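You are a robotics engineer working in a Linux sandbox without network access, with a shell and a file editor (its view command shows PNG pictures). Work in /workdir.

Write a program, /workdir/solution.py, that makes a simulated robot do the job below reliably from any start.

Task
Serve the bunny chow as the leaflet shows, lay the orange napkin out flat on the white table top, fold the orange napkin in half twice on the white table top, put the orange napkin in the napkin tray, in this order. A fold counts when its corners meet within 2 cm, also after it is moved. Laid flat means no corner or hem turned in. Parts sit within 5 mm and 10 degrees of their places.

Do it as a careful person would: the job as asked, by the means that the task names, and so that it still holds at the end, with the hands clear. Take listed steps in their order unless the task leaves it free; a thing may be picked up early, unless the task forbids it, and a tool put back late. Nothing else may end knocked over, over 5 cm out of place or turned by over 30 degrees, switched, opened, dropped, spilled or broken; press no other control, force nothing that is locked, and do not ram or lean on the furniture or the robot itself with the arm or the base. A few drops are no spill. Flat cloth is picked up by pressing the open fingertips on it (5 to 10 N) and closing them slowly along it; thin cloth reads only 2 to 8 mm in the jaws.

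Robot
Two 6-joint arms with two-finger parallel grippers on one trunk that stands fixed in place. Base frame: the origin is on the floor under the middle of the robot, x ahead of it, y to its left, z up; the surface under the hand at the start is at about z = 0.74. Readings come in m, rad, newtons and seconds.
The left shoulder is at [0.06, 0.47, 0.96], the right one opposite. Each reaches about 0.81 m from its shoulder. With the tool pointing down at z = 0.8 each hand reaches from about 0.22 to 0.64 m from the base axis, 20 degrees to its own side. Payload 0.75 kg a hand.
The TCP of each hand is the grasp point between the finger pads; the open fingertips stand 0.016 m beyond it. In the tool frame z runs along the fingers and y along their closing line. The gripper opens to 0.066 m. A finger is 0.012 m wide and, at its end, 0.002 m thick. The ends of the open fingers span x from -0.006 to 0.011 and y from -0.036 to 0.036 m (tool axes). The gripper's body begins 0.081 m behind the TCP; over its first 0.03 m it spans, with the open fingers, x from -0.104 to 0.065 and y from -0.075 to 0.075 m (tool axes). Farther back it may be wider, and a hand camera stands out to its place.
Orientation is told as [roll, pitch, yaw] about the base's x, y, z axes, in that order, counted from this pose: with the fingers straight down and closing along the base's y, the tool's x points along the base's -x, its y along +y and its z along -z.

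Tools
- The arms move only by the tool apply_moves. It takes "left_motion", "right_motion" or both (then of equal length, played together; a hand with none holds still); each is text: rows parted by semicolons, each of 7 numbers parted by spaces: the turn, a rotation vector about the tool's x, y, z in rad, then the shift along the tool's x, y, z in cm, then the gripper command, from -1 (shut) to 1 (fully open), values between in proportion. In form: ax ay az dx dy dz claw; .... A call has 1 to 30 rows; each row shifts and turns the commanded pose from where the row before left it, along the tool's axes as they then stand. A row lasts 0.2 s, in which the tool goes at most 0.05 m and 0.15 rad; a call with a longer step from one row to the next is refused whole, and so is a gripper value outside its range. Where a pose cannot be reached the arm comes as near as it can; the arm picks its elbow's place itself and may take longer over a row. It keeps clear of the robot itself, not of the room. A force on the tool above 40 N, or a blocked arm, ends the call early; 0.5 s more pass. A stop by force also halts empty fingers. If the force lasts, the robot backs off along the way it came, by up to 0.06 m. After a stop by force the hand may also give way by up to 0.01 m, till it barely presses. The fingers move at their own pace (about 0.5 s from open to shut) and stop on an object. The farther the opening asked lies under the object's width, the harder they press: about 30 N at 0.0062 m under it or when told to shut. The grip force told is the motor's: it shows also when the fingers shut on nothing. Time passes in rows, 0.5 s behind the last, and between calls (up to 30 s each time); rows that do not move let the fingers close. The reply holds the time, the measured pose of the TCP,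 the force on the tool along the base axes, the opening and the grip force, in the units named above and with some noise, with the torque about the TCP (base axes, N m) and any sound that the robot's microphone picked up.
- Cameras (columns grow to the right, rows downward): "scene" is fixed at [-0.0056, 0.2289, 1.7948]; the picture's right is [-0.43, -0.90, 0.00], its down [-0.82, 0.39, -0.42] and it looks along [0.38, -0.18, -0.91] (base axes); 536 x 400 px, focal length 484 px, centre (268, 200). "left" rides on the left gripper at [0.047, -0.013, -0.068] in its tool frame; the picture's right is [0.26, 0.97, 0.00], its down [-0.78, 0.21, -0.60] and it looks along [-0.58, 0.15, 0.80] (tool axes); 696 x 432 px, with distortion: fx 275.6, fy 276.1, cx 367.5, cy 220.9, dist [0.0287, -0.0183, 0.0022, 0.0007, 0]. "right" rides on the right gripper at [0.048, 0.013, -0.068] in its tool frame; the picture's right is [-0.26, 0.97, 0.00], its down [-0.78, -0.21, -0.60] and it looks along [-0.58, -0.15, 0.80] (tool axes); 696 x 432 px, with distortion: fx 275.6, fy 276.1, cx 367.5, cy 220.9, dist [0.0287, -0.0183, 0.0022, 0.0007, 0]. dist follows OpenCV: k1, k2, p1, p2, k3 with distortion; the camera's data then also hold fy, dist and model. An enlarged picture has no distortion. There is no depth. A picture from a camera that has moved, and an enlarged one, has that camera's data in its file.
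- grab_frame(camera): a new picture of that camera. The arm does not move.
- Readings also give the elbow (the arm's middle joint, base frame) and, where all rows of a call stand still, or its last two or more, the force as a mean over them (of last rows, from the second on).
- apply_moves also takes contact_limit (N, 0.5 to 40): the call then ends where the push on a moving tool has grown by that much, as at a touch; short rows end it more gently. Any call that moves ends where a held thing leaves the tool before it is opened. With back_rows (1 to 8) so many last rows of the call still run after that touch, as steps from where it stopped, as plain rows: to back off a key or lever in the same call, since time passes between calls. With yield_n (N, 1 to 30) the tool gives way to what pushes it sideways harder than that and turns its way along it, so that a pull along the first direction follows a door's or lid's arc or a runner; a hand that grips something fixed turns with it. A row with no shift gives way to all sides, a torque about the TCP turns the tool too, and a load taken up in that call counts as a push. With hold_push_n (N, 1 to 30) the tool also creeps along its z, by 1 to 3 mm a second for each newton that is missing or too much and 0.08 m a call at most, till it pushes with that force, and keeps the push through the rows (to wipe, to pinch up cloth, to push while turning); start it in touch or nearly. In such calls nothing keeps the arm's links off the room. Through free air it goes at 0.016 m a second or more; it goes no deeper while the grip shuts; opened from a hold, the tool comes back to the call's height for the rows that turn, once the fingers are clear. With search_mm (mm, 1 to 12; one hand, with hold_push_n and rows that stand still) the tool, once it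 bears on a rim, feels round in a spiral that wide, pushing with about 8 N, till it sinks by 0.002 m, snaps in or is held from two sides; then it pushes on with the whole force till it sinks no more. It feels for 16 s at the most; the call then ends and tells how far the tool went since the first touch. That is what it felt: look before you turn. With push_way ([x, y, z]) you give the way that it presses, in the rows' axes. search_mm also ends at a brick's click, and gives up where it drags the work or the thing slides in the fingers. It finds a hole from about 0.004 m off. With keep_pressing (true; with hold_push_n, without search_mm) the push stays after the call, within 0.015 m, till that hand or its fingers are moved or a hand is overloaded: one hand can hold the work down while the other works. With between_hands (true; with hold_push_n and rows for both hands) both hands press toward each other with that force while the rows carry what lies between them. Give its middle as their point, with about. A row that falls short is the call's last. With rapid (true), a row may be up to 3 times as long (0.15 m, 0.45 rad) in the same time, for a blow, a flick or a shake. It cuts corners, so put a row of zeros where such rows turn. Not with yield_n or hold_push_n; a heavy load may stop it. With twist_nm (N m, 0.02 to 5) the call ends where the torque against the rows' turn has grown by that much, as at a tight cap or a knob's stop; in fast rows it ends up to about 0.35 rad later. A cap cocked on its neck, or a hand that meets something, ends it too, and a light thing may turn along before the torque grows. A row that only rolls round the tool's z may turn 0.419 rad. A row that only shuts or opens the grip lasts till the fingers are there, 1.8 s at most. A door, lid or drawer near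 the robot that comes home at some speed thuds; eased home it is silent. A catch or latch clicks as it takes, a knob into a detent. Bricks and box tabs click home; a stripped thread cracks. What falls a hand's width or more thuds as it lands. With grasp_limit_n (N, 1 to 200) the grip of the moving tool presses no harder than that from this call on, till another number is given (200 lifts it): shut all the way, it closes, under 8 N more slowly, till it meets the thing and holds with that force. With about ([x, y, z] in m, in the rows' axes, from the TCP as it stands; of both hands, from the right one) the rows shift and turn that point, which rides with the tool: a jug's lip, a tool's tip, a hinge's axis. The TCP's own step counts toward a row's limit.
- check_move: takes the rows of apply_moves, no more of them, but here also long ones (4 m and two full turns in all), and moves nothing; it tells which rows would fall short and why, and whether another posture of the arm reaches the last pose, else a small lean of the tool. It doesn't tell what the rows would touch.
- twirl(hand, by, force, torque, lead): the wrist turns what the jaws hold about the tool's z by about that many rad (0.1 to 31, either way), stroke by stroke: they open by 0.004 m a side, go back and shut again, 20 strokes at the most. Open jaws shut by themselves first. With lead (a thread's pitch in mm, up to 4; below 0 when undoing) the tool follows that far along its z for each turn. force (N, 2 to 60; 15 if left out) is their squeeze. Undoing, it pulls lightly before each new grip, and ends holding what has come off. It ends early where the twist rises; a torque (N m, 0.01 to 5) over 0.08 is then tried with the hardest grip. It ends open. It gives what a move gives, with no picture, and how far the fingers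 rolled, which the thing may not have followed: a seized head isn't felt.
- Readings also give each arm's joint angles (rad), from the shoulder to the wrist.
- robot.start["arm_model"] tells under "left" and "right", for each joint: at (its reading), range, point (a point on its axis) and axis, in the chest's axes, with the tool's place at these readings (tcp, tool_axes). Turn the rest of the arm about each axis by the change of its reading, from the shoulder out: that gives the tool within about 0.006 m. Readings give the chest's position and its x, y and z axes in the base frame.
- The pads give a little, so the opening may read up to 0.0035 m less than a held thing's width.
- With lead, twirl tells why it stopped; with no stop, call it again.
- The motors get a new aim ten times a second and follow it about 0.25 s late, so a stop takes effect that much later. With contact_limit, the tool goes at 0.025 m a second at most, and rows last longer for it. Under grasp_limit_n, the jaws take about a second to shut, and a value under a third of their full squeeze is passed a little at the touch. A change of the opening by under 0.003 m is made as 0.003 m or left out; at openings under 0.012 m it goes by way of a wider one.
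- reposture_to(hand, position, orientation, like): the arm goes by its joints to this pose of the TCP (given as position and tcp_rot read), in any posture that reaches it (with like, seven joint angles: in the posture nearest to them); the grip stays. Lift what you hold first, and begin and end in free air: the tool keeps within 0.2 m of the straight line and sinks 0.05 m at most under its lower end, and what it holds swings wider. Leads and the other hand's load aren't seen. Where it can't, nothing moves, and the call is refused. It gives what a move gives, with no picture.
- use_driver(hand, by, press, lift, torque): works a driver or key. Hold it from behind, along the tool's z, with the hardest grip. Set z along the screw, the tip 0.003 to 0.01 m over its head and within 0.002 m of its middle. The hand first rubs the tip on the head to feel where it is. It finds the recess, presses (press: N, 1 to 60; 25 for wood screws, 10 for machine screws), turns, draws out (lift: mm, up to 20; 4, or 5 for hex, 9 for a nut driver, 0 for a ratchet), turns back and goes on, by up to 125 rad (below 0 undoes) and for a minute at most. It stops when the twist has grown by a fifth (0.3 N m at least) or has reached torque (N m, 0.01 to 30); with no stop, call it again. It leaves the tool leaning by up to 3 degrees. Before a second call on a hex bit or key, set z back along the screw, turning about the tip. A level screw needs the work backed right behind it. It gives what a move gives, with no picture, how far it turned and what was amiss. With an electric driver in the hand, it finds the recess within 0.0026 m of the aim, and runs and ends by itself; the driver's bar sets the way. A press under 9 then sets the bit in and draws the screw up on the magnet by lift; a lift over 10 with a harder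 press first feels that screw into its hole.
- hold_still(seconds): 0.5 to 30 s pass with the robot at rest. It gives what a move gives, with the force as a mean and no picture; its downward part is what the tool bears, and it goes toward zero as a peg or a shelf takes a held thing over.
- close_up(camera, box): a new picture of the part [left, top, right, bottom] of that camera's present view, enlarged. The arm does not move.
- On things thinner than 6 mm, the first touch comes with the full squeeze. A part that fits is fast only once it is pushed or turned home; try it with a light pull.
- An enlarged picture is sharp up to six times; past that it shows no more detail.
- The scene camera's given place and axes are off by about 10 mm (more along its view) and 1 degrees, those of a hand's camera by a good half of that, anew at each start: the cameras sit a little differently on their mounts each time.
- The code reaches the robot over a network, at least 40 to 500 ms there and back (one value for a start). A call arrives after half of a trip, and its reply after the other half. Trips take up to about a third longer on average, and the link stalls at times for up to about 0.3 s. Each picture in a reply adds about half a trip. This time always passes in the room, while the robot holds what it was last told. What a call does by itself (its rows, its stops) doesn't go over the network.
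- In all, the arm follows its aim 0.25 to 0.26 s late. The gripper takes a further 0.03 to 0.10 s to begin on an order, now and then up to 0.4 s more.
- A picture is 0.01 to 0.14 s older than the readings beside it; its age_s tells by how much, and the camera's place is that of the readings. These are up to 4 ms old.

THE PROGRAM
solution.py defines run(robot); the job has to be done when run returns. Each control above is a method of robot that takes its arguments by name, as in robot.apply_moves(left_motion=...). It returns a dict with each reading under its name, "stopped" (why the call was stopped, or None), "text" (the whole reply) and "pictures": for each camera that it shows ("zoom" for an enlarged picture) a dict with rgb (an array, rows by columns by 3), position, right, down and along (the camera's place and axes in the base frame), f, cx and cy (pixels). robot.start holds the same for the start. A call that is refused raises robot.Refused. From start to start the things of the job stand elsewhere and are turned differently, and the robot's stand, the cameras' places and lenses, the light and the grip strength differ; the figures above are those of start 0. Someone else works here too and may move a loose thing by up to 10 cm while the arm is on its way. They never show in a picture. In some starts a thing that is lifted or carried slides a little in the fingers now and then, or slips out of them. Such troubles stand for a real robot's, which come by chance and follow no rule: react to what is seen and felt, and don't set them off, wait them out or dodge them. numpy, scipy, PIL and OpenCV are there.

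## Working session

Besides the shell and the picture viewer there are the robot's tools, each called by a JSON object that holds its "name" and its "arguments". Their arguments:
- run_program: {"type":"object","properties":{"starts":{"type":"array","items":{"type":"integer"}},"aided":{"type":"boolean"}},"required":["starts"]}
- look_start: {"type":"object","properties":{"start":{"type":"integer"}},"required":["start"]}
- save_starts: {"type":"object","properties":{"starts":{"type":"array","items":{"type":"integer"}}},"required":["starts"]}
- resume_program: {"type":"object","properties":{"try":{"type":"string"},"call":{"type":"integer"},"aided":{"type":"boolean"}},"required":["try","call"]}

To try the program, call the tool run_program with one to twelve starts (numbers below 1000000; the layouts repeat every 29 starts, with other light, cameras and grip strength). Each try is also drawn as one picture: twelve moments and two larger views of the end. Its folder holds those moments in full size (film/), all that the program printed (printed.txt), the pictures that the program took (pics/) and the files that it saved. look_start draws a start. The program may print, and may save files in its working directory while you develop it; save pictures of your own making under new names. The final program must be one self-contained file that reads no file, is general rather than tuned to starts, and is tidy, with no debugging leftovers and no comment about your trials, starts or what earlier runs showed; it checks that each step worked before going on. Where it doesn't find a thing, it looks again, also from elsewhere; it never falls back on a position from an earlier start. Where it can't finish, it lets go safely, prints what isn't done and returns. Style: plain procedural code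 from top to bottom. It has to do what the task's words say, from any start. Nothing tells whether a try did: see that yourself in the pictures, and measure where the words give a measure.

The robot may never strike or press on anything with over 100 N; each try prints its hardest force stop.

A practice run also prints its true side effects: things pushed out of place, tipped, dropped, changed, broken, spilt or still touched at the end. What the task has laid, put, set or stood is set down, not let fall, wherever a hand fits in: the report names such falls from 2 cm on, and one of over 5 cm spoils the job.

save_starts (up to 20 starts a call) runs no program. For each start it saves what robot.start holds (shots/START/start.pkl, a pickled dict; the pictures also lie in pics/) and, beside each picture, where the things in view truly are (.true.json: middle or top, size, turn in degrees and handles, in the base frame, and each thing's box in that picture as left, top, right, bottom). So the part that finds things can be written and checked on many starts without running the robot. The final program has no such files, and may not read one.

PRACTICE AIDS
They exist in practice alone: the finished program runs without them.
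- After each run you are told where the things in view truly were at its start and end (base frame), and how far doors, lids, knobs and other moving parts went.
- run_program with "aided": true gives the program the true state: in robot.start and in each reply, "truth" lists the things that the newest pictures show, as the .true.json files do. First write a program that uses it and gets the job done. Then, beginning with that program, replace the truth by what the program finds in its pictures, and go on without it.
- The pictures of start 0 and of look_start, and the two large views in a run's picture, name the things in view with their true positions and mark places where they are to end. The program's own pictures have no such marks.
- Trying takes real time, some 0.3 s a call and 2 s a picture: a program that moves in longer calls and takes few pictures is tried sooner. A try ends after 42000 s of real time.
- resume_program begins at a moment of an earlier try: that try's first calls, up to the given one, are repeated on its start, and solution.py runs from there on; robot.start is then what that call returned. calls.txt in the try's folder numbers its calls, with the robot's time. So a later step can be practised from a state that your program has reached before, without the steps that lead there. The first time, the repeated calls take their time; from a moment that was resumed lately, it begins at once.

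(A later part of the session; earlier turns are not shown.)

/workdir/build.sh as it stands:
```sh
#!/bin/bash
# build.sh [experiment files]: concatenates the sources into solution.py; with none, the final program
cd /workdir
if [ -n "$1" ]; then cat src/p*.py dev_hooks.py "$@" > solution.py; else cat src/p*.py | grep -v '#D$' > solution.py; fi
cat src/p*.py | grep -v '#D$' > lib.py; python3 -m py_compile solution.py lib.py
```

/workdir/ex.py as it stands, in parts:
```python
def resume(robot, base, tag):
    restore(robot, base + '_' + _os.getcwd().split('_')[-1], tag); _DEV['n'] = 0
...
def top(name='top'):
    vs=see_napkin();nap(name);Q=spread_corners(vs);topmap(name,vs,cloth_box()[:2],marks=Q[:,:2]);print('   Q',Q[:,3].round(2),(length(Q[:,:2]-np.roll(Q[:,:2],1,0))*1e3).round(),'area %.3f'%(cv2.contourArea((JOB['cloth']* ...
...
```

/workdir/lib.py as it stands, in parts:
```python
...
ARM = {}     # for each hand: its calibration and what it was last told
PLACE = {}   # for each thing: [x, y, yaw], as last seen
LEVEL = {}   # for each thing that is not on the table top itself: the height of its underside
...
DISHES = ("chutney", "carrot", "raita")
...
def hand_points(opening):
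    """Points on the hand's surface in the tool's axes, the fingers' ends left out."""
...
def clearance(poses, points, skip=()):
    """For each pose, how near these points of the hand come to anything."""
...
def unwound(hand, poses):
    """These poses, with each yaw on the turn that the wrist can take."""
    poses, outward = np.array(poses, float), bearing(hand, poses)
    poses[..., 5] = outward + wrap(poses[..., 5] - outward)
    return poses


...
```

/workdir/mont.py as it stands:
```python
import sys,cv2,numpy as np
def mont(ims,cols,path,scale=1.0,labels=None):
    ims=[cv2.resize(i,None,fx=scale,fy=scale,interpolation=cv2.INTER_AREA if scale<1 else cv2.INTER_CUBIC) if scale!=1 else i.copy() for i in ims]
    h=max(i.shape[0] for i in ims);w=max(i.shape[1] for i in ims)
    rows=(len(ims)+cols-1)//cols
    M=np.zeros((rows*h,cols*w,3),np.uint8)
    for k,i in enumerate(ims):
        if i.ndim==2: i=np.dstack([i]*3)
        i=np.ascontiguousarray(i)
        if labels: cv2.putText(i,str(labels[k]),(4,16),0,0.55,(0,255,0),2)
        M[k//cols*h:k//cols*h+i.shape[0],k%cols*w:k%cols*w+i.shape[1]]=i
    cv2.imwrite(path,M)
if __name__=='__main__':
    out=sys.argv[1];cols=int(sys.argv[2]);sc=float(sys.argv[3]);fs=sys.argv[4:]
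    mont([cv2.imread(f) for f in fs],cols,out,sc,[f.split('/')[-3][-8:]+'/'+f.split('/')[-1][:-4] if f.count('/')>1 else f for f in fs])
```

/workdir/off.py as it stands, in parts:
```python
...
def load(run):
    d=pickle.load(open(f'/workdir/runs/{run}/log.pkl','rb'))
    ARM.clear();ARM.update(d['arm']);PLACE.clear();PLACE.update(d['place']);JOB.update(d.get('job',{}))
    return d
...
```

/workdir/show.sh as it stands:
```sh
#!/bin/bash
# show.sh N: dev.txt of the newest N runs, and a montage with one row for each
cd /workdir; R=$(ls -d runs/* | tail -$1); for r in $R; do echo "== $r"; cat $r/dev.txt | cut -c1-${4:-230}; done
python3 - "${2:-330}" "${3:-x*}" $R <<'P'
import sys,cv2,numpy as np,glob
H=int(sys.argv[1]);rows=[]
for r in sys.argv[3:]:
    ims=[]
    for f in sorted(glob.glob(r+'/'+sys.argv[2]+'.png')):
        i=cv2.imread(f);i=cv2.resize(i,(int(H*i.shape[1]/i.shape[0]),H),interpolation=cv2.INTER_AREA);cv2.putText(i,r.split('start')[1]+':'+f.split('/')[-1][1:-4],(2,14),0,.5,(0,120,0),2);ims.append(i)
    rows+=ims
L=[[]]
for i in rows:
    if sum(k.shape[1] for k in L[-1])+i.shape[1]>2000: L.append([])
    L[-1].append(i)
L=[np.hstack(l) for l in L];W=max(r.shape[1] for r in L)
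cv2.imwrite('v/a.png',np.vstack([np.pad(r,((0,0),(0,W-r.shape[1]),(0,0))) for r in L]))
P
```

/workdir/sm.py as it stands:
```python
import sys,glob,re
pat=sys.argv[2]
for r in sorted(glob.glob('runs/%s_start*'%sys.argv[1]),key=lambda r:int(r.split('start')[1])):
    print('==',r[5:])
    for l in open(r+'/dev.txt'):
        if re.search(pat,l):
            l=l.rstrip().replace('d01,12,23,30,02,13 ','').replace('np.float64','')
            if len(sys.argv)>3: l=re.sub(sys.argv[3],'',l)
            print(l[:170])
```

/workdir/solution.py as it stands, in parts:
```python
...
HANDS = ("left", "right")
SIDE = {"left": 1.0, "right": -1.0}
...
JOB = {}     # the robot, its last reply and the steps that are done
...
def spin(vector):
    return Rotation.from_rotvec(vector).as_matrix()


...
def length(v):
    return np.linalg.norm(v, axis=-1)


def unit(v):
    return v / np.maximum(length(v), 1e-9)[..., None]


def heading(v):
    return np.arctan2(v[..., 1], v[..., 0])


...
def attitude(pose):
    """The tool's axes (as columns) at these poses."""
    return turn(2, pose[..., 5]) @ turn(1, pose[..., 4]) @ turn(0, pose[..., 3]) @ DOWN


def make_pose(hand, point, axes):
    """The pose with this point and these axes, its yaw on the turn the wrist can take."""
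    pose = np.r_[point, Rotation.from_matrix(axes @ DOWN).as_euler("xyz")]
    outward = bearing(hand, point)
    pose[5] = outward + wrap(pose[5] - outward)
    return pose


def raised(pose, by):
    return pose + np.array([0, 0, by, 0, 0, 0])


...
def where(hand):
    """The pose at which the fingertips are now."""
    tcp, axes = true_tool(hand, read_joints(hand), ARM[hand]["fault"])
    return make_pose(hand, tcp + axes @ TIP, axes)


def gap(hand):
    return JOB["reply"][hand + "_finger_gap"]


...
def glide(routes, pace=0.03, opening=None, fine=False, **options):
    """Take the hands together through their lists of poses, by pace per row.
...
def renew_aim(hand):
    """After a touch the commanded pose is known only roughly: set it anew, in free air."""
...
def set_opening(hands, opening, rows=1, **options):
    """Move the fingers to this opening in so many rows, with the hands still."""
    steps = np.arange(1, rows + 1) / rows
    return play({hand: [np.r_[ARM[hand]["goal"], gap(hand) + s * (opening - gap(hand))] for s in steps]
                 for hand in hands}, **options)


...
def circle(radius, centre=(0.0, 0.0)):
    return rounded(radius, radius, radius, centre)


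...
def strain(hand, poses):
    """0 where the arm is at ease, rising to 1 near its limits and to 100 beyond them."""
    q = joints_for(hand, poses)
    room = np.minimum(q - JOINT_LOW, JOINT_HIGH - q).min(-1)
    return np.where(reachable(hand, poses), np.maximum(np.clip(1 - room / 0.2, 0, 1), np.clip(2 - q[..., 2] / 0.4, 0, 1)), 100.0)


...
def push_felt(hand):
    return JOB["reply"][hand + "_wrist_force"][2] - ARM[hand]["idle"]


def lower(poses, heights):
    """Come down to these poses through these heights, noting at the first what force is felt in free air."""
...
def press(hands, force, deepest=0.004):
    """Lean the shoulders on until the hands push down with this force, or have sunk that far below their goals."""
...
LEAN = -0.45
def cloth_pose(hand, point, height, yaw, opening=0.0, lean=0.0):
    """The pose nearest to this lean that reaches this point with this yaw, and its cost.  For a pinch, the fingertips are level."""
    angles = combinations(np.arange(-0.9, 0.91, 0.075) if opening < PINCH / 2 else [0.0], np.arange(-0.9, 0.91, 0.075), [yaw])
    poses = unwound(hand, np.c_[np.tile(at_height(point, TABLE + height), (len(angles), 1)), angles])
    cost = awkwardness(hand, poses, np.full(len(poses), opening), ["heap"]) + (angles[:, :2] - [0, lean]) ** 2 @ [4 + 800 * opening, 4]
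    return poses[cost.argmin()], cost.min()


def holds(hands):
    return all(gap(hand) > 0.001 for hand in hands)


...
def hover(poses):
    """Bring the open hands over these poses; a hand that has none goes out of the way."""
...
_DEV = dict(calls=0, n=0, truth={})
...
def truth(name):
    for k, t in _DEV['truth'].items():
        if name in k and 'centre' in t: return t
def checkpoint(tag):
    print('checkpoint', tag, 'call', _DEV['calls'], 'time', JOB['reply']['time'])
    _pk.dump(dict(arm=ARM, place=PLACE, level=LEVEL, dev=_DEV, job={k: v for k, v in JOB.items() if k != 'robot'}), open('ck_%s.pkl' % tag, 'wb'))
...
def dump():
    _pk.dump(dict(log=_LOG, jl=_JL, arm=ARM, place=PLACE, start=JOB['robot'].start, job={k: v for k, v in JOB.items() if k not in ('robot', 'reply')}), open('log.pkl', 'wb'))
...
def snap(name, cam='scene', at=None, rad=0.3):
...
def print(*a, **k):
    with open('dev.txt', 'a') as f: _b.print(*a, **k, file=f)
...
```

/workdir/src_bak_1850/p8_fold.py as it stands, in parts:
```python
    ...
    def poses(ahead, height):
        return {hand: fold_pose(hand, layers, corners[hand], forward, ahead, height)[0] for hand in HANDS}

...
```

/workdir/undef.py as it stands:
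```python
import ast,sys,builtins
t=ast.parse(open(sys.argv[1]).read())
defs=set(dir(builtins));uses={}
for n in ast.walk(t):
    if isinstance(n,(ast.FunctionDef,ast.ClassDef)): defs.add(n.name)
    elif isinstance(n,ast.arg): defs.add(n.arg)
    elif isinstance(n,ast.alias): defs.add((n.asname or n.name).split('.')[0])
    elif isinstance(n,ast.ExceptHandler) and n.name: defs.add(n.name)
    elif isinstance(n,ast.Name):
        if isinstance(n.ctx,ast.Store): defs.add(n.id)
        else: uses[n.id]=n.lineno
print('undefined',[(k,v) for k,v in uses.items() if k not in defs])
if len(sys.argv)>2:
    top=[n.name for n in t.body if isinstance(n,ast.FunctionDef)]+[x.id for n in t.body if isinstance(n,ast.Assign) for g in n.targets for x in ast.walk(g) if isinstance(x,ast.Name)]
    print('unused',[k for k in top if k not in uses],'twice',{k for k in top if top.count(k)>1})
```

```bash
cd /workdir && for r in 069 072 073 074 075 076 077 078 079 080 081; do echo "== $r"; grep -v "corner\|checkp" runs/${r}_start8/dev.txt | sed 's/d01,12,23,30,02,13//' | cut -c1-150 | head -12; done
```

```text
== 069
hover 557,-65,1 557,-62,9 543,-62,25 559,-64,1 open 0.26 top 25  [9, 21, 29, 2, 28, 8]
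low 557,-65,1 557,-62,9 543,-62,25 559,-64,1 open 0.26 top 25  [9, 21, 29, 2, 28, 8]
fwd 557,-64,2 558,-62,6 555,-63,10 559,-64,1 open 0.26 top 15  [5, 5, 10, 2, 8, 5]
[array([ 0.544 ,  0.0628,  0.7561, -0.1489,  0.4488,  1.6312]), array([ 0.5508, -0.0502,  0.7553,  0.2993,  0.4479, -1.5199])]
down 558,-64,1 559,-62,2 557,-63,2 560,-64,0 open 0.26 top 14  [2, 2, 4, 2, 2, 3]
pressed 558,-64,1 559,-62,2 557,-63,2 560,-64,0 open 0.26 top 14  [2, 2, 4, 2, 2, 3]
[array([ 0.548 ,  0.0621,  0.7488, -0.2222,  0.3796,  1.6355]), array([ 0.5553, -0.0477,  0.7482,  0.2964,  0.4491, -1.5176])]
lifted 554,-67,2 555,-65,5 551,-66,13 556,-67,1 open 0.26 top 14  [4, 9, 13, 2, 11, 5]
5s 554,-67,2 555,-65,5 551,-66,13 556,-67,1 open 0.26 top 14  [4, 9, 13, 2, 11, 5]
PAT share 0.244 [0.85 0.66 0.76 0.85] [150. 148. 150. 144.] 554,-67,2 555,-65,5 551,-66,13 556,-67,1 open 0.26 top 14  [4, 9, 13, 2, 11, 5]
== 072
   place [ 0.4467  0.0126 -0.0484] 0.29002758489495467 0.28933890163612663
   touch [(array([ 1.8, -1.5,  4.3]), 9.0), (array([3.7, 3.5, 4.9]), 7.9)] gap [0.0022, 0.004]
   pinched 327,173,1 313,-121,1 571,-132,1 560,161,1 open 0.86 top 24  [294, 258, 293, 233, 391, 375]
   80 341,170,1 326,-119,1 537,-125,1 526,166,3 open 0.66 top 76  [289, 211, 291, 185, 354, 348]
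   155 372,171,16 343,-117,7 347,-119,11 380,167,22 open 0.09 top 158  [290, 6, 288, 11, 291, 287]
   95 369,171,1 354,-117,3 364,-119,3 392,170,1 open 0.25 top 103  [288, 10, 290, 23, 290, 290]
   22 380,170,1 368,-122,1 377,-124,1 399,170,1 open 0.46 top 29  [292, 9, 295, 19, 294, 294]
   dropped 382,171,1 369,-120,1 378,-121,1 402,172,1 open 0.5 top 24  [291, 9, 294, 20, 292, 294]
L2 share 0.489 [0.46 0.8  0.99 0.56] [-1.  3. -6.  2.] 382,171,1 369,-120,1 378,-121,1 402,172,1 open 0.5 top 24  [291, 9, 294, 20, 292, 294]
turned 274,-66,1 562,-84,2 564,-75,2 273,-48,1 open 0.5 top 16  [289, 9, 292, 18, 290, 291]
   Q [0.82 0.68 0.91 0.84] [141. 305. 150. 290.] area 0.477
   place [ 0.4258 -0.0047 -0.0706] 0.1501199520383618 0.29774149861918836
== 073
   place [0.4253 0.0068 0.0576] 0.14717029275087917 0.09517029275087917
{'left': array([0.4225, 0.0544, 0.74  , 0.    , 0.45  , 1.6284]), 'right': array([ 0.428 , -0.0407,  0.74  ,  0.    ,  0.45  , -1.5132])}
   touch [(array([ 1.7, -2.3,  5. ]), 9.8)] gap [0.0028]
   pinched L 569,-46,4 288,-59,9 284,-62,1 570,-46,1 open 0.45 top 25  [281, 9, 286, 3, 285, 282]
   raised L 565,-33,4 286,-59,9 283,-62,1 566,-34,1 open 0.45 top 25  [280, 9, 284, 3, 284, 281]
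   touch [(array([2.1, 2.3, 5.2]), 8.3)] gap [0.0037]
   pinched R 547,-53,3 315,-82,8 311,-84,1 550,-51,1 open 0.43 top 29  [234, 8, 241, 4, 238, 237]
   80 526,-50,3 314,-64,10 310,-65,1 529,-48,1 open 0.38 top 71  [213, 10, 220, 4, 217, 216]
   155 361,-47,5 325,-58,10 352,-52,1 357,-52,2 open 0.09 top 153  [38, 29, 5, 7, 11, 34]
   95 355,-44,2 322,-60,1 349,-51,1 348,-53,2 open 0.16 top 103  [37, 28, 2, 11, 9, 27]
   22 371,-38,1 355,-60,8 353,-60,1 363,-44,1 open 0.24 top 31  [28, 7, 19, 10, 28, 19]
   dropped 377,-34,1 362,-57,8 360,-57,1 368,-39,1 open 0.25 top 28  [28, 7, 20, 10, 29, 20]
== 074
   place [0.4254 0.0039 0.0576] 0.14717029275087917 0.09717029275087917
{'left': array([0.4226, 0.0524, 0.74  , 0.    , 0.45  , 1.6284]), 'right': array([ 0.4282, -0.0447,  0.74  ,  0.    ,  0.45  , -1.5132])}
   touch [(array([ 2.5, -3.7,  4.8]), 8.8), (array([1.9, 2.7, 5.3]), 9.8)] gap [0.0028, 0.0037]
   pinched 558,-54,3 300,-66,6 290,-65,1 563,-54,1 open 0.44 top 21  [258, 11, 273, 5, 268, 263]
   80 529,-64,3 305,-67,8 291,-62,1 539,-53,2 open 0.41 top 70  [224, 16, 248, 15, 238, 234]
   155 368,-76,10 332,-72,7 318,-39,1 440,53,2 open 0.16 top 152  [36, 36, 153, 148, 63, 165]
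   95 395,-74,1 336,-75,9 309,-42,1 440,53,3 open 0.23 top 101  [60, 43, 162, 135, 92, 165]
   22 387,-72,1 353,-57,8 324,-11,1 457,41,1 open 0.29 top 38  [38, 55, 143, 133, 88, 143]
   dropped 388,-72,1 358,-62,8 323,-14,1 461,41,1 open 0.31 top 36  [32, 60, 149, 135, 87, 146]
L4 share 0.296 [0.   0.48 0.7  0.7 ] [-15.   1.   8.  15.] 388,-72,1 358,-62,8 323,-14,1 461,41,1 open 0.31 top 36  [32, 60, 149, 135, 87, 146]
== 075
VARIANT 0.062 (0.022, 0.026) 9.0 0 0.35
   touch [(array([ 1.6, -2.7,  4.4]), 9.2), (array([1.5, 1. , 4.9]), 8.8)] gap [0.0034, 0.0034]
   pinched 546,-63,3 319,-78,9 314,-79,1 552,-59,1 open 0.4 top 33  [228, 9, 239, 7, 233, 234]
   70 514,-61,4 321,-75,10 317,-77,1 526,-52,2 open 0.36 top 74  [194, 10, 210, 15, 198, 206]
   span 0.10082887838670596 0.10717029275087918 0.10121257241126486
   155 362,-69,22 327,-74,22 351,-74,19 354,-56,5 open 0.07 top 166  [35, 24, 23, 23, 12, 37]
   22 382,-66,1 369,-71,14 368,-73,1 356,-54,1 open 0.22 top 41  [19, 13, 22, 29, 16, 25]
   dropped 385,-64,1 377,-71,12 374,-72,1 359,-52,1 open 0.26 top 25  [15, 11, 25, 29, 14, 28]
L4 share 0.247 [0.49 0.   0.49 0.49] [-5. -5. -3. -2.] 385,-64,1 377,-71,12 374,-72,1 359,-52,1 open 0.26 top 25  [15, 11, 25, 29, 14, 28]
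== 076
VARIANT 0.044 (0.022, 0.026) 17.0 0 0.35
   touch [(array([ 4. , -5.4,  4.2]), 16.1), (array([3.2, 2.9, 4.6]), 17.6)] gap [0.0037, 0.0043]
   pinched 547,-69,3 322,-86,10 319,-89,1 551,-67,1 open 0.41 top 22  [226, 10, 233, 5, 229, 230]
   70 523,-79,4 319,-88,12 315,-91,1 542,-69,3 open 0.4 top 65  [204, 12, 228, 21, 208, 224]
== 077
VARIANT 0.044 (0.022, 0.026) 9.0 0.044 0.35
   touch [(array([ 1.1, -2.1,  4.4]), 8.4), (array([2. , 2.1, 4.9]), 9.2)] gap [0.0031, 0.0047]
   pinched 539,-71,3 304,-76,10 299,-78,1 557,-59,3 open 0.43 top 20  [235, 10, 259, 22, 240, 254]
   let 545,-72,4 296,-76,10 292,-78,1 561,-60,2 open 0.46 top 17  [249, 10, 270, 20, 253, 266]
   touch [(array([ 0.4, -0.5,  4.6]), 8.2), (array([-0.4,  2.2,  5. ]), 10.4)] gap [0.0025, 0.009]
   pinched 543,-78,4 303,-75,10 300,-77,1 558,-68,2 open 0.43 top 22  [240, 10, 258, 18, 243, 255]
   70 522,-77,2 303,-76,10 301,-78,1 538,-60,3 open 0.42 top 61  [219, 9, 238, 23, 221, 236]
== 078
VARIANT classical 0.024 0.036 8.0
   fold costs [np.float64(0.8), np.float64(203.2)]
   touch [(array([-0.4, -0.6,  3.8]), 7.7), (array([-0. ,  0.4,  1.7]), 7.7)] gap [0.0047, 0.0015]
   pinched 551,-73,3 284,-77,11 282,-75,0 554,-71,1 open 0.48 top 18  [267, 11, 272, 4, 269, 270]
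   lifted 550,-73,3 351,-83,66 270,-27,3 554,-71,1 open 0.43 top 73  [209, 117, 287, 5, 284, 213]
   behind left 0.0 0.0
   behind right 0.04 0.0
   apex 550,-73,3 421,-77,137 377,61,27 554,-71,1 open 0.32 top 144  [186, 182, 222, 5, 220, 190]
   late 550,-73,3 499,-73,55 406,53,13 554,-71,1 open 0.27 top 62  [73, 162, 193, 5, 192, 77]
   land left [[ 0.004 -0.008 -0.08   0.069]]
   land right [[-0.008 -0.01  -0.16  -0.084]]
   down 550,-73,3 520,-80,26 415,50,12 554,-71,1 open 0.27 top 39  [38, 168, 185, 5, 183, 43]
== 079
VARIANT classical 0.032 0.044 16.0
   fold costs [np.float64(0.8), np.float64(203.1)]
   touch [(array([ 0.7, -0. ,  4. ]), 16.1), (array([-0.8, -2.6,  1.5]), 17.7)] gap [0.0025, 0.0065]
   pinched 555,-55,4 296,-67,23 291,-71,7 558,-54,1 open 0.47 top 23  [260, 17, 268, 4, 265, 263]
   lifted 556,-54,4 348,-69,81 346,-71,65 558,-54,1 open 0.38 top 81  [222, 16, 222, 4, 219, 225]
   behind left 0.0 0.05
   behind right 0.0 0.0
   apex 556,-54,4 414,-65,150 412,-67,135 558,-54,1 open 0.28 top 150  [204, 15, 199, 4, 195, 208]
   late 556,-54,4 495,-61,67 493,-61,52 558,-54,1 open 0.27 top 67  [88, 15, 83, 4, 80, 92]
   land left [[-0.002  0.006  0.08  -0.429]]
   land right [[0.004 0.01  0.08  0.204]]
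   down 556,-54,3 516,-53,37 517,-53,24 558,-54,1 open 0.27 top 38  [53, 13, 47, 3, 44, 55]
== 080
VARIANT classical 0.046 0.058 12.0
   fold costs [np.float64(0.8), np.float64(203.0)]
   touch [(array([ 1.4, -3. ,  4.5]), 13.5), (array([-0.2, -2.9,  1.9]), 12.3)]   [470] stop: row 4 (right hand): the held thing left the tool; the co
 gap [0.0031, 0.0028]
   pinched 545,-73,4 296,-72,12 296,-70,7 547,-73,1 open 0.46 top 26  [249, 5, 251, 4, 249, 251]
   lifted 545,-73,4 347,-69,76 347,-67,72 547,-73,1 open 0.36 top 93  [211, 4, 212, 4, 209, 214]
   behind left 0.0 0.05
   behind right 0.0 0.0
   apex 547,-73,4 406,-66,147 406,-63,143 549,-73,1 open 0.27 top 165  [201, 5, 202, 4, 198, 204]
   late 547,-73,4 489,-60,66 489,-57,62 549,-73,1 open 0.24 top 84  [86, 5, 87, 4, 84, 89]
   land left [[ 0.004 -0.008 -0.08   0.063]]
   land right [[ 0.    -0.008 -0.08  -0.255]]
== 081
VARIANT mid 0.062 18.0 {'left': 0.052, 'right': -0.048}
   touch [(array([ 3.6, -5.9,  4.2]), 18.5), (array([3.7, 3.7, 4.7]), 17.7)]   [469] stop: row 8 (left hand): the held thing left the tool; the comman
 gap [0.0105, 0.0077]
   pinched 547,-69,3 317,-86,9 314,-89,1 549,-68,1 open 0.41 top 30  [231, 9, 236, 3, 234, 233]
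   70 517,-59,3 326,-79,11 323,-82,1 518,-58,1 open 0.35 top 76  [192, 11, 196, 2, 195, 193]
   165 369,-73,47 342,-73,30 389,-30,3 375,-9,5 open 0.1 top 174  [32, 69, 25, 77, 65, 76]
L4 share 0.271 [0.8  0.66 0.85 0.59] [-5.  3. 11. 13.] 412,-78,3 359,-57,3 384,-32,5 423,8,1 open 0.29 top 28  [57, 35, 56, 87, 54, 91]
```

```bash
cd /workdir && cp -r src src_bak_2140 && grep -h "checkpoint flat" runs/111_start*/dev.txt | tr '\n' ';' ; python3 sm.py 111 '^FOLD 1|NAPKIN' | cut -c1-150; sed -n '/def awkwardness/,/^def /p' src/p5_serve.py
```

```text
checkpoint flat call 353 time 636.7;checkpoint flat call 413 time 661.6;checkpoint flat call 331 time 468.8;checkpoint flat call 307 time 431.7;checkpoint flat call 332 time 469.1;checkpoint flat call 325 time 485.9;checkpoint flat call 396 time 653.3;checkpoint flat call 386 time 641.4;checkpoint flat call 391 time 659.6;checkpoint flat call 305 time 558.0;checkpoint flat call 404 time 736.4;== 111_start1
NAPKIN spot [0.42 0.03] 0.22300000000000011 [ 0.6686 -0.1465 -0.02  ] [0.3745 0.4037 0.034 ]
FOLD 1 [ 1.   -0.01] 299,181,2 302,-114,1 591,-118,1 594,178,2 open 0.98 top 7 [295, 289, 296, 295, 418, 413]
== 111_start2
NAPKIN spot [0.42 0.03] 0.18100000000000008 [ 0.6141 -0.1525  0.02  ] [0.3471 0.465  0.2003]
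FOLD 1 [1.   0.02] 293,171,1 300,-121,1 588,-116,3 580,179,2 open 0.98 top 11 [292, 288, 295, 287, 412, 410]
== 111_start3
NAPKIN spot [0.3668 0.03  ] 0.18100000000000008 [ 0.5518 -0.127   0.036 ] [0.3635 0.4411 1.0866]
== 111_start7
NAPKIN spot [0.42 0.03] 0.17500000000000007 [ 0.6106 -0.016  -0.004 ] [0.3345 0.5624 0.3407]
FOLD 1 [1.   0.05] 305,175,1 303,-114,1 592,-109,1 582,171,1 open 0.98 top 7 [289, 289, 280, 277, 404, 399]
== 111_start10
NAPKIN spot [0.42 0.03] 0.22900000000000012 [ 0.6466 -0.187  -0.108 ] [0.4958 0.5071 1.5174]
FOLD 1 [1. 0.] 295,174,1 298,-119,1 581,-117,1 582,175,8 open 0.98 top 11 [293, 283, 292, 287, 408, 409]
== 111_start11
NAPKIN spot [0.42 0.03] 0.22600000000000012 [ 0.6575 -0.1345 -0.012 ] [ 0.3534  0.3431 -0.0258]
FOLD 1 [ 1.   -0.04] 298,193,1 289,-103,1 580,-111,1 588,182,4 open 0.99 top 7 [296, 291, 293, 290, 415, 413]
== 111_start12
NAPKIN spot [ 0.42   -0.0108] 0.22900000000000012 [ 0.6547 -0.229   0.012 ] [0.4626 0.3029 1.2946]
FOLD 1 [1.   0.04] 289,123,4 298,-169,1 583,-157,1 581,136,2 open 0.98 top 9 [292, 285, 293, 292, 406, 416]
== 111_start13
NAPKIN spot [0.4018 0.011 ] 0.18100000000000008 [ 0.5868 -0.082  -0.084 ] [0.3236 0.3063 1.5392]
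FOLD 1 [1.   0.08] 276,145,1 284,-145,2 574,-128,2 567,169,1 open 0.99 top 8 [290, 290, 297, 292, 404, 423]
== 111_start14
NAPKIN spot [0.42 0.03] 0.23200000000000012 [ 0.6677 -0.0865 -0.036 ] [0.5226 0.4716 1.1638]
FOLD 1 [1.   0.01] 293,176,1 302,-117,1 588,-111,1 585,185,1 open 0.98 top 8 [293, 286, 296, 292, 412, 414]
== 111_start15
NAPKIN spot [0.3901 0.03  ] 0.19000000000000009 [ 0.5751 -0.0715  0.028 ] [0.3586 0.5183 1.2518]
FOLD 1 [1.   0.02] 265,192,1 265,-100,2 559,-96,1 558,198,1 open 0.97 top 9 [292, 294, 294, 293, 412, 418]
== 111_start16
NAPKIN spot [0.4089 0.03  ] 0.1960000000000001 [ 0.5939 -0.028   0.14  ] [0.3266 0.4735 0.1447]
FOLD 1 [1.   0.06] 265,167,1 288,-125,1 578,-107,1 548,171,4 open 0.98 top 14 [293, 291, 280, 283, 416, 394]
== 111_start17
NAPKIN spot [0.42 0.03] 0.22300000000000011 [ 0.6299 -0.0865 -0.124 ] [0.4343 0.4679 1.3439]
FOLD 1 [1.   0.04] 299,189,1 302,-102,1 595,-89,1 575,188,1 open 0.98 top 13 [291, 293, 278, 276, 406, 398]
def awkwardness(hand, poses, openings, skip):
    """The cost of working at these poses: 100 or more where they are out of reach or touch something."""
    cost = np.maximum(strain(hand, poses), strain(hand, backed(poses, HOVER)) / 2) + strain(hand, raised(poses, HOVER)) // 100 * 2
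    cost[cost >= 50] = 200.0
    for opening in np.unique(openings):
        these = (cost < 50) & (openings == opening)
        room = np.minimum(*(clearance(p[these], hand_points(opening), skip) for p in (poses, backed(poses, 0.025))))
        cost[these] += np.clip(1 - room / 0.014, 0, 9) ** 2 * 6 + 100 * (room < 0)
    return cost


def seat_choices(name):
```

```bash
cd /workdir && cat > e39.py <<'E'
def stack(tag, d=None):
    """corners less the lowest one: along d, to the left, up"""
    n=truth('orange napkin');C=np.array(n['own_corners'])
    if d is not None:
        a=C[:,:2]@d;o=np.argsort(-a);lf=np.array([-d[1],d[0]])
        if length(C[o[0]]-C[o[1]])>.1:
            o=sorted(o[:2],key=lambda i:-C[i,:2]@lf);P=[(min((j for j in range(4) if j not in o),key=lambda j:abs((C[j]-C[i])[:2]@lf)),i) for i in o]
        else:
            tb=max(o[:2],key=lambda i:i in _DEV['tops']);lb=o[0]+o[1]-tb;ta=[i for i in _DEV['tops'] if i!=tb][0];la=6-tb-lb-ta;P=[(lb,tb),(la,tb),(ta,tb)]
        if len(P)==2: _DEV['tops']=[p[0] for p in P]
        _DEV['stack']=(d,lf,P)
    d,lf,P=_DEV['stack'];D=length(C[:,None]-C[None])
    print(tag,' '.join('%d>%d: %d,%d,%d'%(i,j,round((C[i]-C[j])[:2]@d*1e3),round((C[i]-C[j])[:2]@lf*1e3),round((C[i]-C[j])[2]*1e3)) for i,j in P),'| z',round(C[P[0][1],2]*1e3-740),'top',round(n['top_z']*1e3-740),'max %d'%round(D.max()*1e3) if len(P)==3 else '')
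def tilted(hand, pose, d, angle):
    return make_pose(hand, pose[:3], spin(angle * np.array([-d[1], d[0], 0])) @ attitude(pose))
def crest_grip(poses, opening, force, loose):
    glide({hand: raised(pose, 0.04) for hand, pose in poses.items()}, pace=0.015, opening=opening, grasp_limit_n=200)
    lower(poses, [0.022, 0.01, 0.003])
    press(poses, force, 0.012)
    print('   touch', [(((where(h) - poses[h]) * 1e3).round(1)[:3], round(push_felt(h), 1)) for h in poses], end='')
    set_opening(poses, loose, int((opening-loose) / 0.006) + 1)
    if loose>0.013:
        glide({h:raised(where(h),0.006) for h in poses},pace=.01)
    for _ in range(4):
        set_opening(poses, 0.0)
        if all(JOB["reply"][hand + "_grasp_force"] > 15 for hand in poses): break
    print(' gap', [gap(h) for h in poses])
    return holds(poses)
LAYDOWN=((0.015,.122,0.1),(0.06,.105,.25),(.11,.075,.4),(.155,.04,.55),(.18,.02,.65))
def hang(grips, d, back, tag):
    def P(a,h,t): return {k:tilted(k,p+np.r_[a*d,h,0,0,0],d,t) for k,p in grips.items()}
    def G(r,pace=.015):
        R=[P(*x) for x in r];glide({k:[p[k] for p in R] for k in grips},pace)
        print('     strain',[strain(k,np.array([p[k] for p in R])).max().round(1) for k in grips],end='')
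    G([(0,.07,0)]);stack('   70')
    G([(0,.14,0),(-back,.145,0)]);stack('   hang');snap(tag+'hang','scene',np.r_[np.mean([p[:2] for p in grips.values()],0)-back*d,.8],.2)
    G([(a-back,h,t) for a,h,t in LAYDOWN[:2]]);stack('   105')
    G([(a-back,h,t) for a,h,t in LAYDOWN[2:]]);stack('   low')
    set_opening(grips,.024,2);stack('   open')
    a,h,t=LAYDOWN[-1];G([(a-back+.03,h+.01,t),(a-back+.04,h+.06,t)])
    for k in grips: renew_aim(k)
    stack('   off')
    JOB['cloth']=np.mean([p[:2] for p in grips.values()],0)+(a-back-.06)*d+circle(.1)
def fold1(Q,opening=.06,force=7.,loose=.02,inset=.018):
    fw=unit((Q[[0,3]]-Q[[1,2]])[:,:2].sum(0));d=-fw;stack('FOLD1',d)
    G={}
    for k,(near,far) in zip(HANDS,((1,0),(2,3))):
        along=unit(Q[far,:2]-Q[near,:2]);inward=SIDE[k]*np.array([along[1],-along[0]])
        G[k]=cloth_pose(k,Q[near,:2]+.1475*along+inset*inward,0.,heading(fw)-SIDE[k]*np.pi/2,opening,LEAN)[0]
    hover(G);crest_grip(G,opening,force,loose);stack('   pinched');snap('p1','left')
    hang(G,d,.09,'f1')
def fold2(Q,opening=.064,force=8.,loose=.016,aside=0.):
    d=unit((Q[[0,1]]-Q[[3,2]])[:,:2].sum(0));stack('FOLD2',d)
    G={'left':cloth_pose('left',Q[:,:2].mean(0)+aside*np.array([d[1],-d[0]]),0.,heading(d)-np.pi/2,opening,0.)[0]}
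    hover(G);crest_grip(G,opening,force,loose);stack('   pinched');snap('p2','left')
    hang(G,d,.08,'f2')
E
cat > e40.py <<'E'
def run(robot):
    resume(robot,'111','flat')
    try:
        fold1(JOB['Q']);vs,Q=top('F1');JOB['Q']=Q;checkpoint('f1')
        fold2(Q);top('F2');checkpoint('f2')
    finally: dump()
E
./build.sh ex.py e39.py e40.py && python3 undef.py solution.py
```

```text
undefined []
```

{"name": "resume_program", "arguments": {"try": "111_start14", "call": 325, "aided": true}}

```text
start 14: the program ran to its end; ended at 582 s after 56 calls; force stops 0; side effects: none; picture: runs/112_start14/film.png
truly, at the start (base frame, m): serving board middle [0.342, -0.11, 0.748], turned -89.0 degrees; curry-filled loaf middle [0.513, -0.287, 0.77], turned -31.0 degrees; bread plug middle [0.606, -0.083, 0.752], turned 174.0 degrees; sambal spoon middle [0.574, 0.01, 0.746], turned -164.0 degrees; carrot sambal dish middle [0.433, -0.435, 0.756], turned -149.0 degrees; chutney dish middle [0.612, -0.211, 0.756], turned -106.0 degrees; raita dish middle [0.633, -0.367, 0.756], turned -51.0 degrees; orange napkin middle [0.487, 0.172, 0.758], its own corners [[0.466, 0.178, 0.74], [0.434, 0.091, 0.757], [0.5, 0.05, 0.741], [0.572, 0.255, 0.741]], 31% lying open; white table top top [0.556, 0.04, 0.74], turned -90.0 degrees; tray top [0.516, 0.475, 0.745], turned -113.0 degrees
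truly, at the end (base frame, m): serving board middle [0.362, -0.278, 0.748], turned -85.0 degrees; curry-filled loaf middle [0.355, -0.216, 0.779], turned 95.0 degrees; bread plug middle [0.355, -0.215, 0.812], turned -85.0 degrees; sambal spoon middle [0.311, -0.321, 0.755], turned -83.0 degrees; carrot sambal dish middle [0.413, -0.285, 0.765], turned 125.0 degrees; chutney dish middle [0.418, -0.349, 0.765], turned -126.0 degrees; raita dish middle [0.361, -0.322, 0.765], turned -51.0 degrees; orange napkin middle [0.433, 0.086, 0.748], its own corners [[0.506, 0.027, 0.741], [0.508, 0.028, 0.743], [0.514, 0.028, 0.747], [0.51, 0.037, 0.741]], 24% lying open; white table top top [0.556, 0.04, 0.74], turned -90.0 degrees; tray top [0.516, 0.475, 0.745], turned -113.0 degrees; leaflet middle [0.765, -0.085, 0.873], turned -92.0 degrees
```

```bash
cd /workdir && ./show.sh 1 400
```

```text
== runs/112_start14
FOLD1 2>1: -286,-2,0 3>0: -292,-5,0 | z 1 top 8 
   touch [(array([ 2.4, -1.9,  4.3]), 9.1), (array([1.6, 1.2, 4.3]), 7.8)] gap [0.0027, 0.0025]
   pinched 2>1: -228,3,0 3>0: -232,0,0 | z 1 top 16 
     strain [np.float64(0.0), np.float64(0.0)]   70 2>1: -201,3,0 3>0: -191,3,0 | z 1 top 69 
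     strain [np.float64(0.0), np.float64(0.0)]   hang 2>1: -10,9,6 3>0: -1,6,-7 | z 12 top 150 
     strain [np.float64(0.0), np.float64(0.0)]   105 2>1: -18,5,12 3>0: -22,8,0 | z 1 top 103 
   [349] stop:  [('left ', "row 6: the arm can't take that pose from this posture; short by 0.004 m a")]
     strain [np.float64(100.0), np.float64(100.0)]   low 2>1: 3,7,0 3>0: -20,9,0 | z 1 top 64 
   open 2>1: 2,7,0 3>0: -18,8,0 | z 1 top 21 
   [351] stop:  [('left ', "row 1: the arm can't take that pose from this posture; short by 0.003 m a")]
     strain [np.float64(100.0), np.float64(100.0)]   off 2>1: 2,7,0 3>0: -18,8,0 | z 1 top 21 
F1 481,190,1 508,-103,1 506,-110,1 499,182,1 open 0.49 top 21 d01,12,23,30,02,13 [294, 7, 292, 20, 301, 285]
   Q [0.46 0.89 0.6  0.62] [292. 144. 305. 128.] area 0.458
checkpoint f1 call 357 time 544.9
FOLD2 0>3: 9,18,0 1>3: -285,4,0 2>3: -292,7,0 | z 1 top 21 max 301
   touch [(array([ 3. , -0.8,  3.5]), 7.4)] gap [0.0022]
   pinched 0>3: 12,15,0 1>3: -200,17,0 2>3: -204,20,0 | z 1 top 44 max 216
     strain [np.float64(0.0)]   70 0>3: 14,13,0 1>3: -157,16,0 2>3: -161,19,0 | z 1 top 75 max 175
     strain [np.float64(100.0)]   hang 0>3: -2,-5,-1 1>3: -19,-1,1 2>3: -31,6,-1 | z 19 top 162 max 31
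     strain [np.float64(100.0)]   105 0>3: 0,8,0 1>3: -23,13,0 2>3: -36,14,0 | z 1 top 112 max 39
     strain [np.float64(0.3)]   low 0>3: -10,4,0 1>3: -9,2,2 2>3: -9,-4,6 | z 1 top 44 max 12
   open 0>3: -10,4,0 1>3: -9,2,2 2>3: -9,-4,6 | z 1 top 39 max 12
     strain [np.float64(0.0)]   off 0>3: -10,4,0 1>3: -9,2,2 2>3: -9,-4,6 | z 1 top 39 max 12
F2 506,27,1 508,28,3 514,28,7 510,37,1 open 0.24 top 39 d01,12,23,30,02,13 [3, 7, 12, 11, 10, 9]
   Q [0.67 0.74 0.58 0.83] [143. 144. 148. 138.] area 0.226
checkpoint f2 call 381 time 582.0
```

View /workdir/v/a.png

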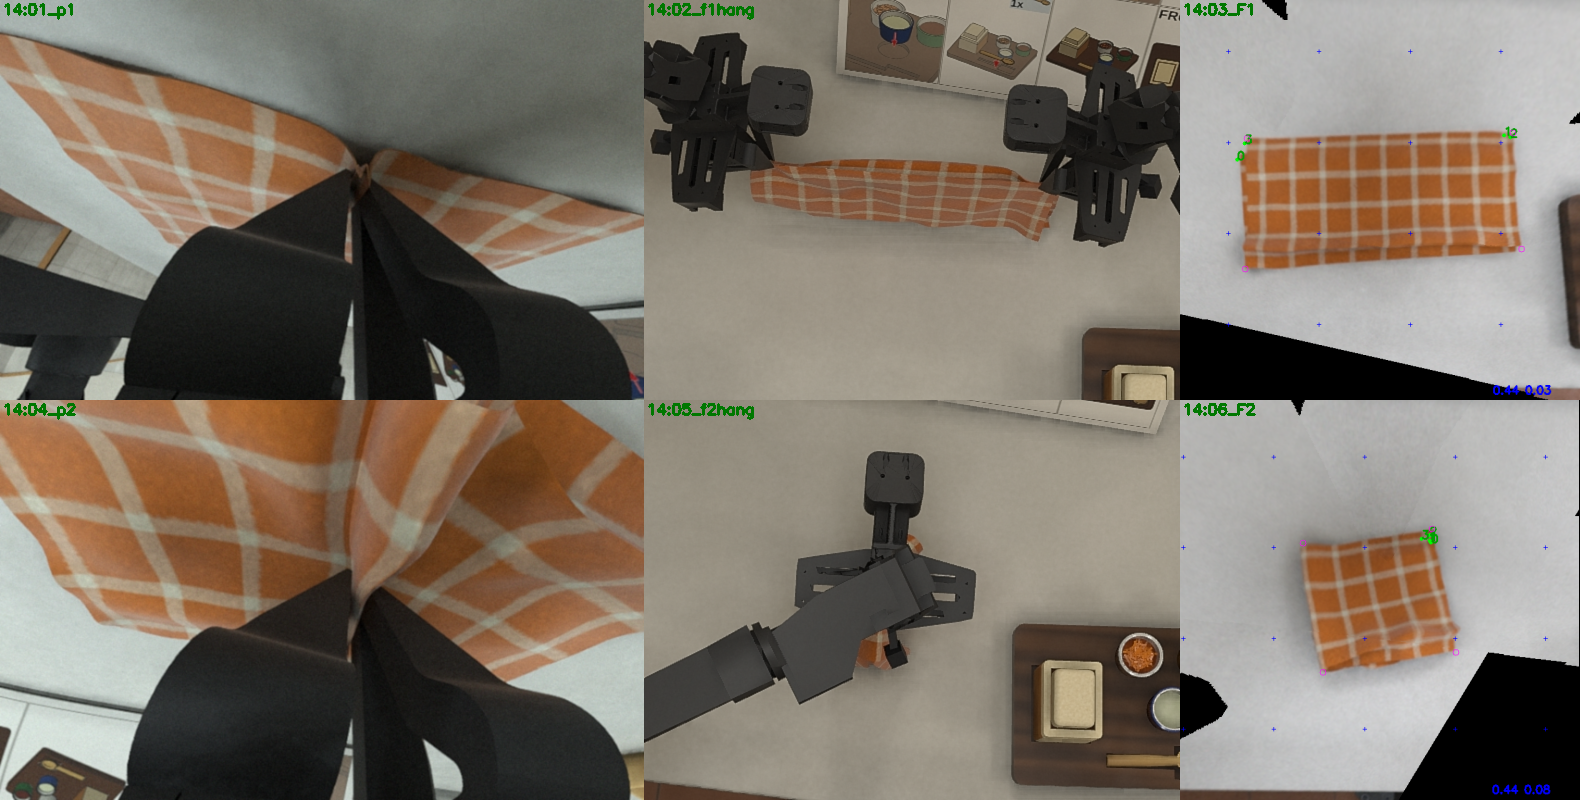

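```bash
cd /workdir && cat off.py && ./build.sh >/dev/null && cat > t34.py <<'E'
from lib import *
import pickle
d=pickle.load(open('runs/111_start14/ck_flat.pkl','rb'));ARM.update(d['arm']);PLACE.update(d['place']);LEVEL.update(d['level'])
for h in HANDS: ARM[h]['fault'][:]=0
np.set_printoptions(precision=2,suppress=True,linewidth=160)
def tilted(hand, pose, d, angle): return make_pose(hand, pose[:3], spin(angle * np.array([-d[1], d[0], 0])) @ attitude(pose))
for sg in (1,-1):
  for hand,y in (('left',.16),('right',-.10),('right',-.14)):
    for face in (1,-1):
      for lean in (-.45,-.2,0,.2):
        row=[]
        for x in (.32,.36,.40,.44,.48):
            p=unwound(hand,[[x,y,.755,0,lean*face,-face*SIDE[hand]*np.pi/2]])[0]
            ok=[t for t in np.arange(0,.81,.1) if strain(hand,tilted(hand,p,np.array([sg,0]),t))<.9 and clearance(tilted(hand,p,np.array([sg,0]),t),hand_points(.02),['board','loaf','plug','spoon','heap',*DISHES])>.01]
            row.append('%.1f-%.1f'%(min(ok),max(ok)) if ok else '   -   ')
        if face==1 or lean in(-.2,0): print(sg,hand,y,'face',face,'lean',lean,*row)
E
python3 t34.py
```

```text
# offline helpers
import pickle, copy, cv2, numpy as np
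from lib import *
import lib
from mont import mont
np.set_printoptions(precision=4, suppress=True, linewidth=170)
def load(run):
    d=pickle.load(open(f'/workdir/runs/{run}/log.pkl','rb'))
    ARM.clear();ARM.update(d['arm']);PLACE.clear();PLACE.update(d['place']);JOB.update(d.get('job',{}))
    return d
def view_of(e):
    JOB['reply']=e['reply'];v=make_view(e['hand'],e['picture']);v['truth']=e.get('truth');v['tag']=e.get('tag');return v
def draw(view,pts,col=(0,255,0),im=None,s=1):
    im=cv2.resize(view['rgb'][...,::-1],None,fx=s,fy=s,interpolation=cv2.INTER_CUBIC) if im is None else im
    for p in project(view,pts):
        if np.abs(p).max()<3000: cv2.circle(im,(int((p[0]+.5)*s*16-8),int((p[1]+.5)*s*16-8)),10,col,-1,cv2.LINE_AA,4)
    return im
def crop(im,view,pts,s,m=15):
    p=project(view,pts);a=np.maximum(p.min(0)-m,0)*s;b=(p.max(0)+m)*s
    return im[int(a[1]):int(b[1]),int(a[0]):int(b[0])]
1 left 0.16 face 1 lean -0.45 0.0-0.8 0.0-0.8 0.0-0.8 0.0-0.7 0.0-0.5
1 left 0.16 face 1 lean -0.2 0.0-0.8 0.0-0.8 0.0-0.8 0.0-0.6 0.0-0.4
1 left 0.16 face 1 lean 0 0.0-0.8 0.0-0.8 0.0-0.7 0.0-0.5 0.0-0.3
1 left 0.16 face 1 lean 0.2 0.0-0.8 0.0-0.7 0.0-0.5 0.0-0.4 0.0-0.2
1 left 0.16 face -1 lean -0.2 0.0-0.8 0.0-0.8 0.0-0.8 0.0-0.6 0.0-0.4
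1 left 0.16 face -1 lean 0 0.0-0.8 0.0-0.8 0.0-0.7 0.0-0.5 0.0-0.3
1 right -0.1 face 1 lean -0.45 0.0-0.8 0.0-0.8 0.0-0.8 0.0-0.6 0.0-0.4
1 right -0.1 face 1 lean -0.2 0.0-0.8 0.0-0.8 0.0-0.6 0.0-0.4 0.0-0.3
1 right -0.1 face 1 lean 0 0.0-0.8 0.0-0.6 0.0-0.5 0.0-0.3 0.0-0.1
1 right -0.1 face 1 lean 0.2 0.0-0.6 0.0-0.5 0.0-0.3 0.0-0.1    -   
1 right -0.1 face -1 lean -0.2 0.0-0.8 0.0-0.8 0.0-0.6 0.0-0.5 0.0-0.3
1 right -0.1 face -1 lean 0 0.0-0.8 0.0-0.7 0.0-0.5 0.0-0.3 0.0-0.1
1 right -0.14 face 1 lean -0.45 0.0-0.8 0.0-0.8 0.0-0.8 0.0-0.7 0.0-0.5
1 right -0.14 face 1 lean -0.2 0.0-0.8 0.0-0.8 0.0-0.7 0.0-0.6 0.0-0.4
1 right -0.14 face 1 lean 0 0.0-0.8 0.0-0.8 0.0-0.6 0.0-0.4 0.0-0.3
1 right -0.14 face 1 lean 0.2 0.0-0.8 0.0-0.6 0.0-0.5 0.0-0.3 0.0-0.1
1 right -0.14 face -1 lean -0.2 0.0-0.8 0.0-0.8 0.0-0.7 0.0-0.6 0.0-0.4
1 right -0.14 face -1 lean 0 0.0-0.8 0.0-0.8 0.0-0.6 0.0-0.4 0.0-0.3
-1 left 0.16 face 1 lean -0.45 0.0-0.1 0.0-0.2 0.0-0.2 0.0-0.3 0.0-0.3
-1 left 0.16 face 1 lean -0.2 0.0-0.6 0.0-0.7 0.0-0.7 0.0-0.7 0.0-0.7
-1 left 0.16 face 1 lean 0 0.0-0.6 0.0-0.8 0.0-0.8 0.0-0.8 0.0-0.8
-1 left 0.16 face 1 lean 0.2 0.0-0.6 0.0-0.8 0.0-0.8 0.0-0.8 0.0-0.8
-1 left 0.16 face -1 lean -0.2 0.0-0.6 0.0-0.7 0.0-0.6 0.0-0.7 0.0-0.7
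-1 left 0.16 face -1 lean 0 0.0-0.6 0.0-0.8 0.0-0.8 0.0-0.8 0.0-0.8
-1 right -0.1 face 1 lean -0.45 0.0-0.1 0.0-0.2 0.0-0.2 0.0-0.3 0.0-0.3
-1 right -0.1 face 1 lean -0.2 0.0-0.6 0.0-0.8 0.0-0.8 0.0-0.8 0.0-0.8
-1 right -0.1 face 1 lean 0 0.0-0.6 0.0-0.8 0.0-0.8 0.0-0.8 0.0-0.8
-1 right -0.1 face 1 lean 0.2 0.0-0.6 0.0-0.8 0.0-0.8 0.0-0.8 0.1-0.8
-1 right -0.1 face -1 lean -0.2 0.0-0.6 0.0-0.8 0.0-0.8 0.0-0.8 0.0-0.8
-1 right -0.1 face -1 lean 0 0.0-0.6 0.0-0.8 0.0-0.8 0.0-0.8 0.0-0.8
-1 right -0.14 face 1 lean -0.45 0.0-0.1 0.0-0.1 0.0-0.2 0.0-0.3 0.0-0.3
-1 right -0.14 face 1 lean -0.2 0.0-0.6 0.0-0.8 0.0-0.8 0.0-0.7 0.0-0.8
-1 right -0.14 face 1 lean 0 0.0-0.6 0.0-0.8 0.0-0.8 0.0-0.8 0.0-0.8
-1 right -0.14 face 1 lean 0.2 0.0-0.6 0.0-0.8 0.0-0.8 0.0-0.8 0.0-0.8
-1 right -0.14 face -1 lean -0.2 0.0-0.6 0.0-0.8 0.0-0.7 0.0-0.7 0.0-0.7
-1 right -0.14 face -1 lean 0 0.0-0.6 0.0-0.8 0.0-0.8 0.0-0.8 0.0-0.8
```

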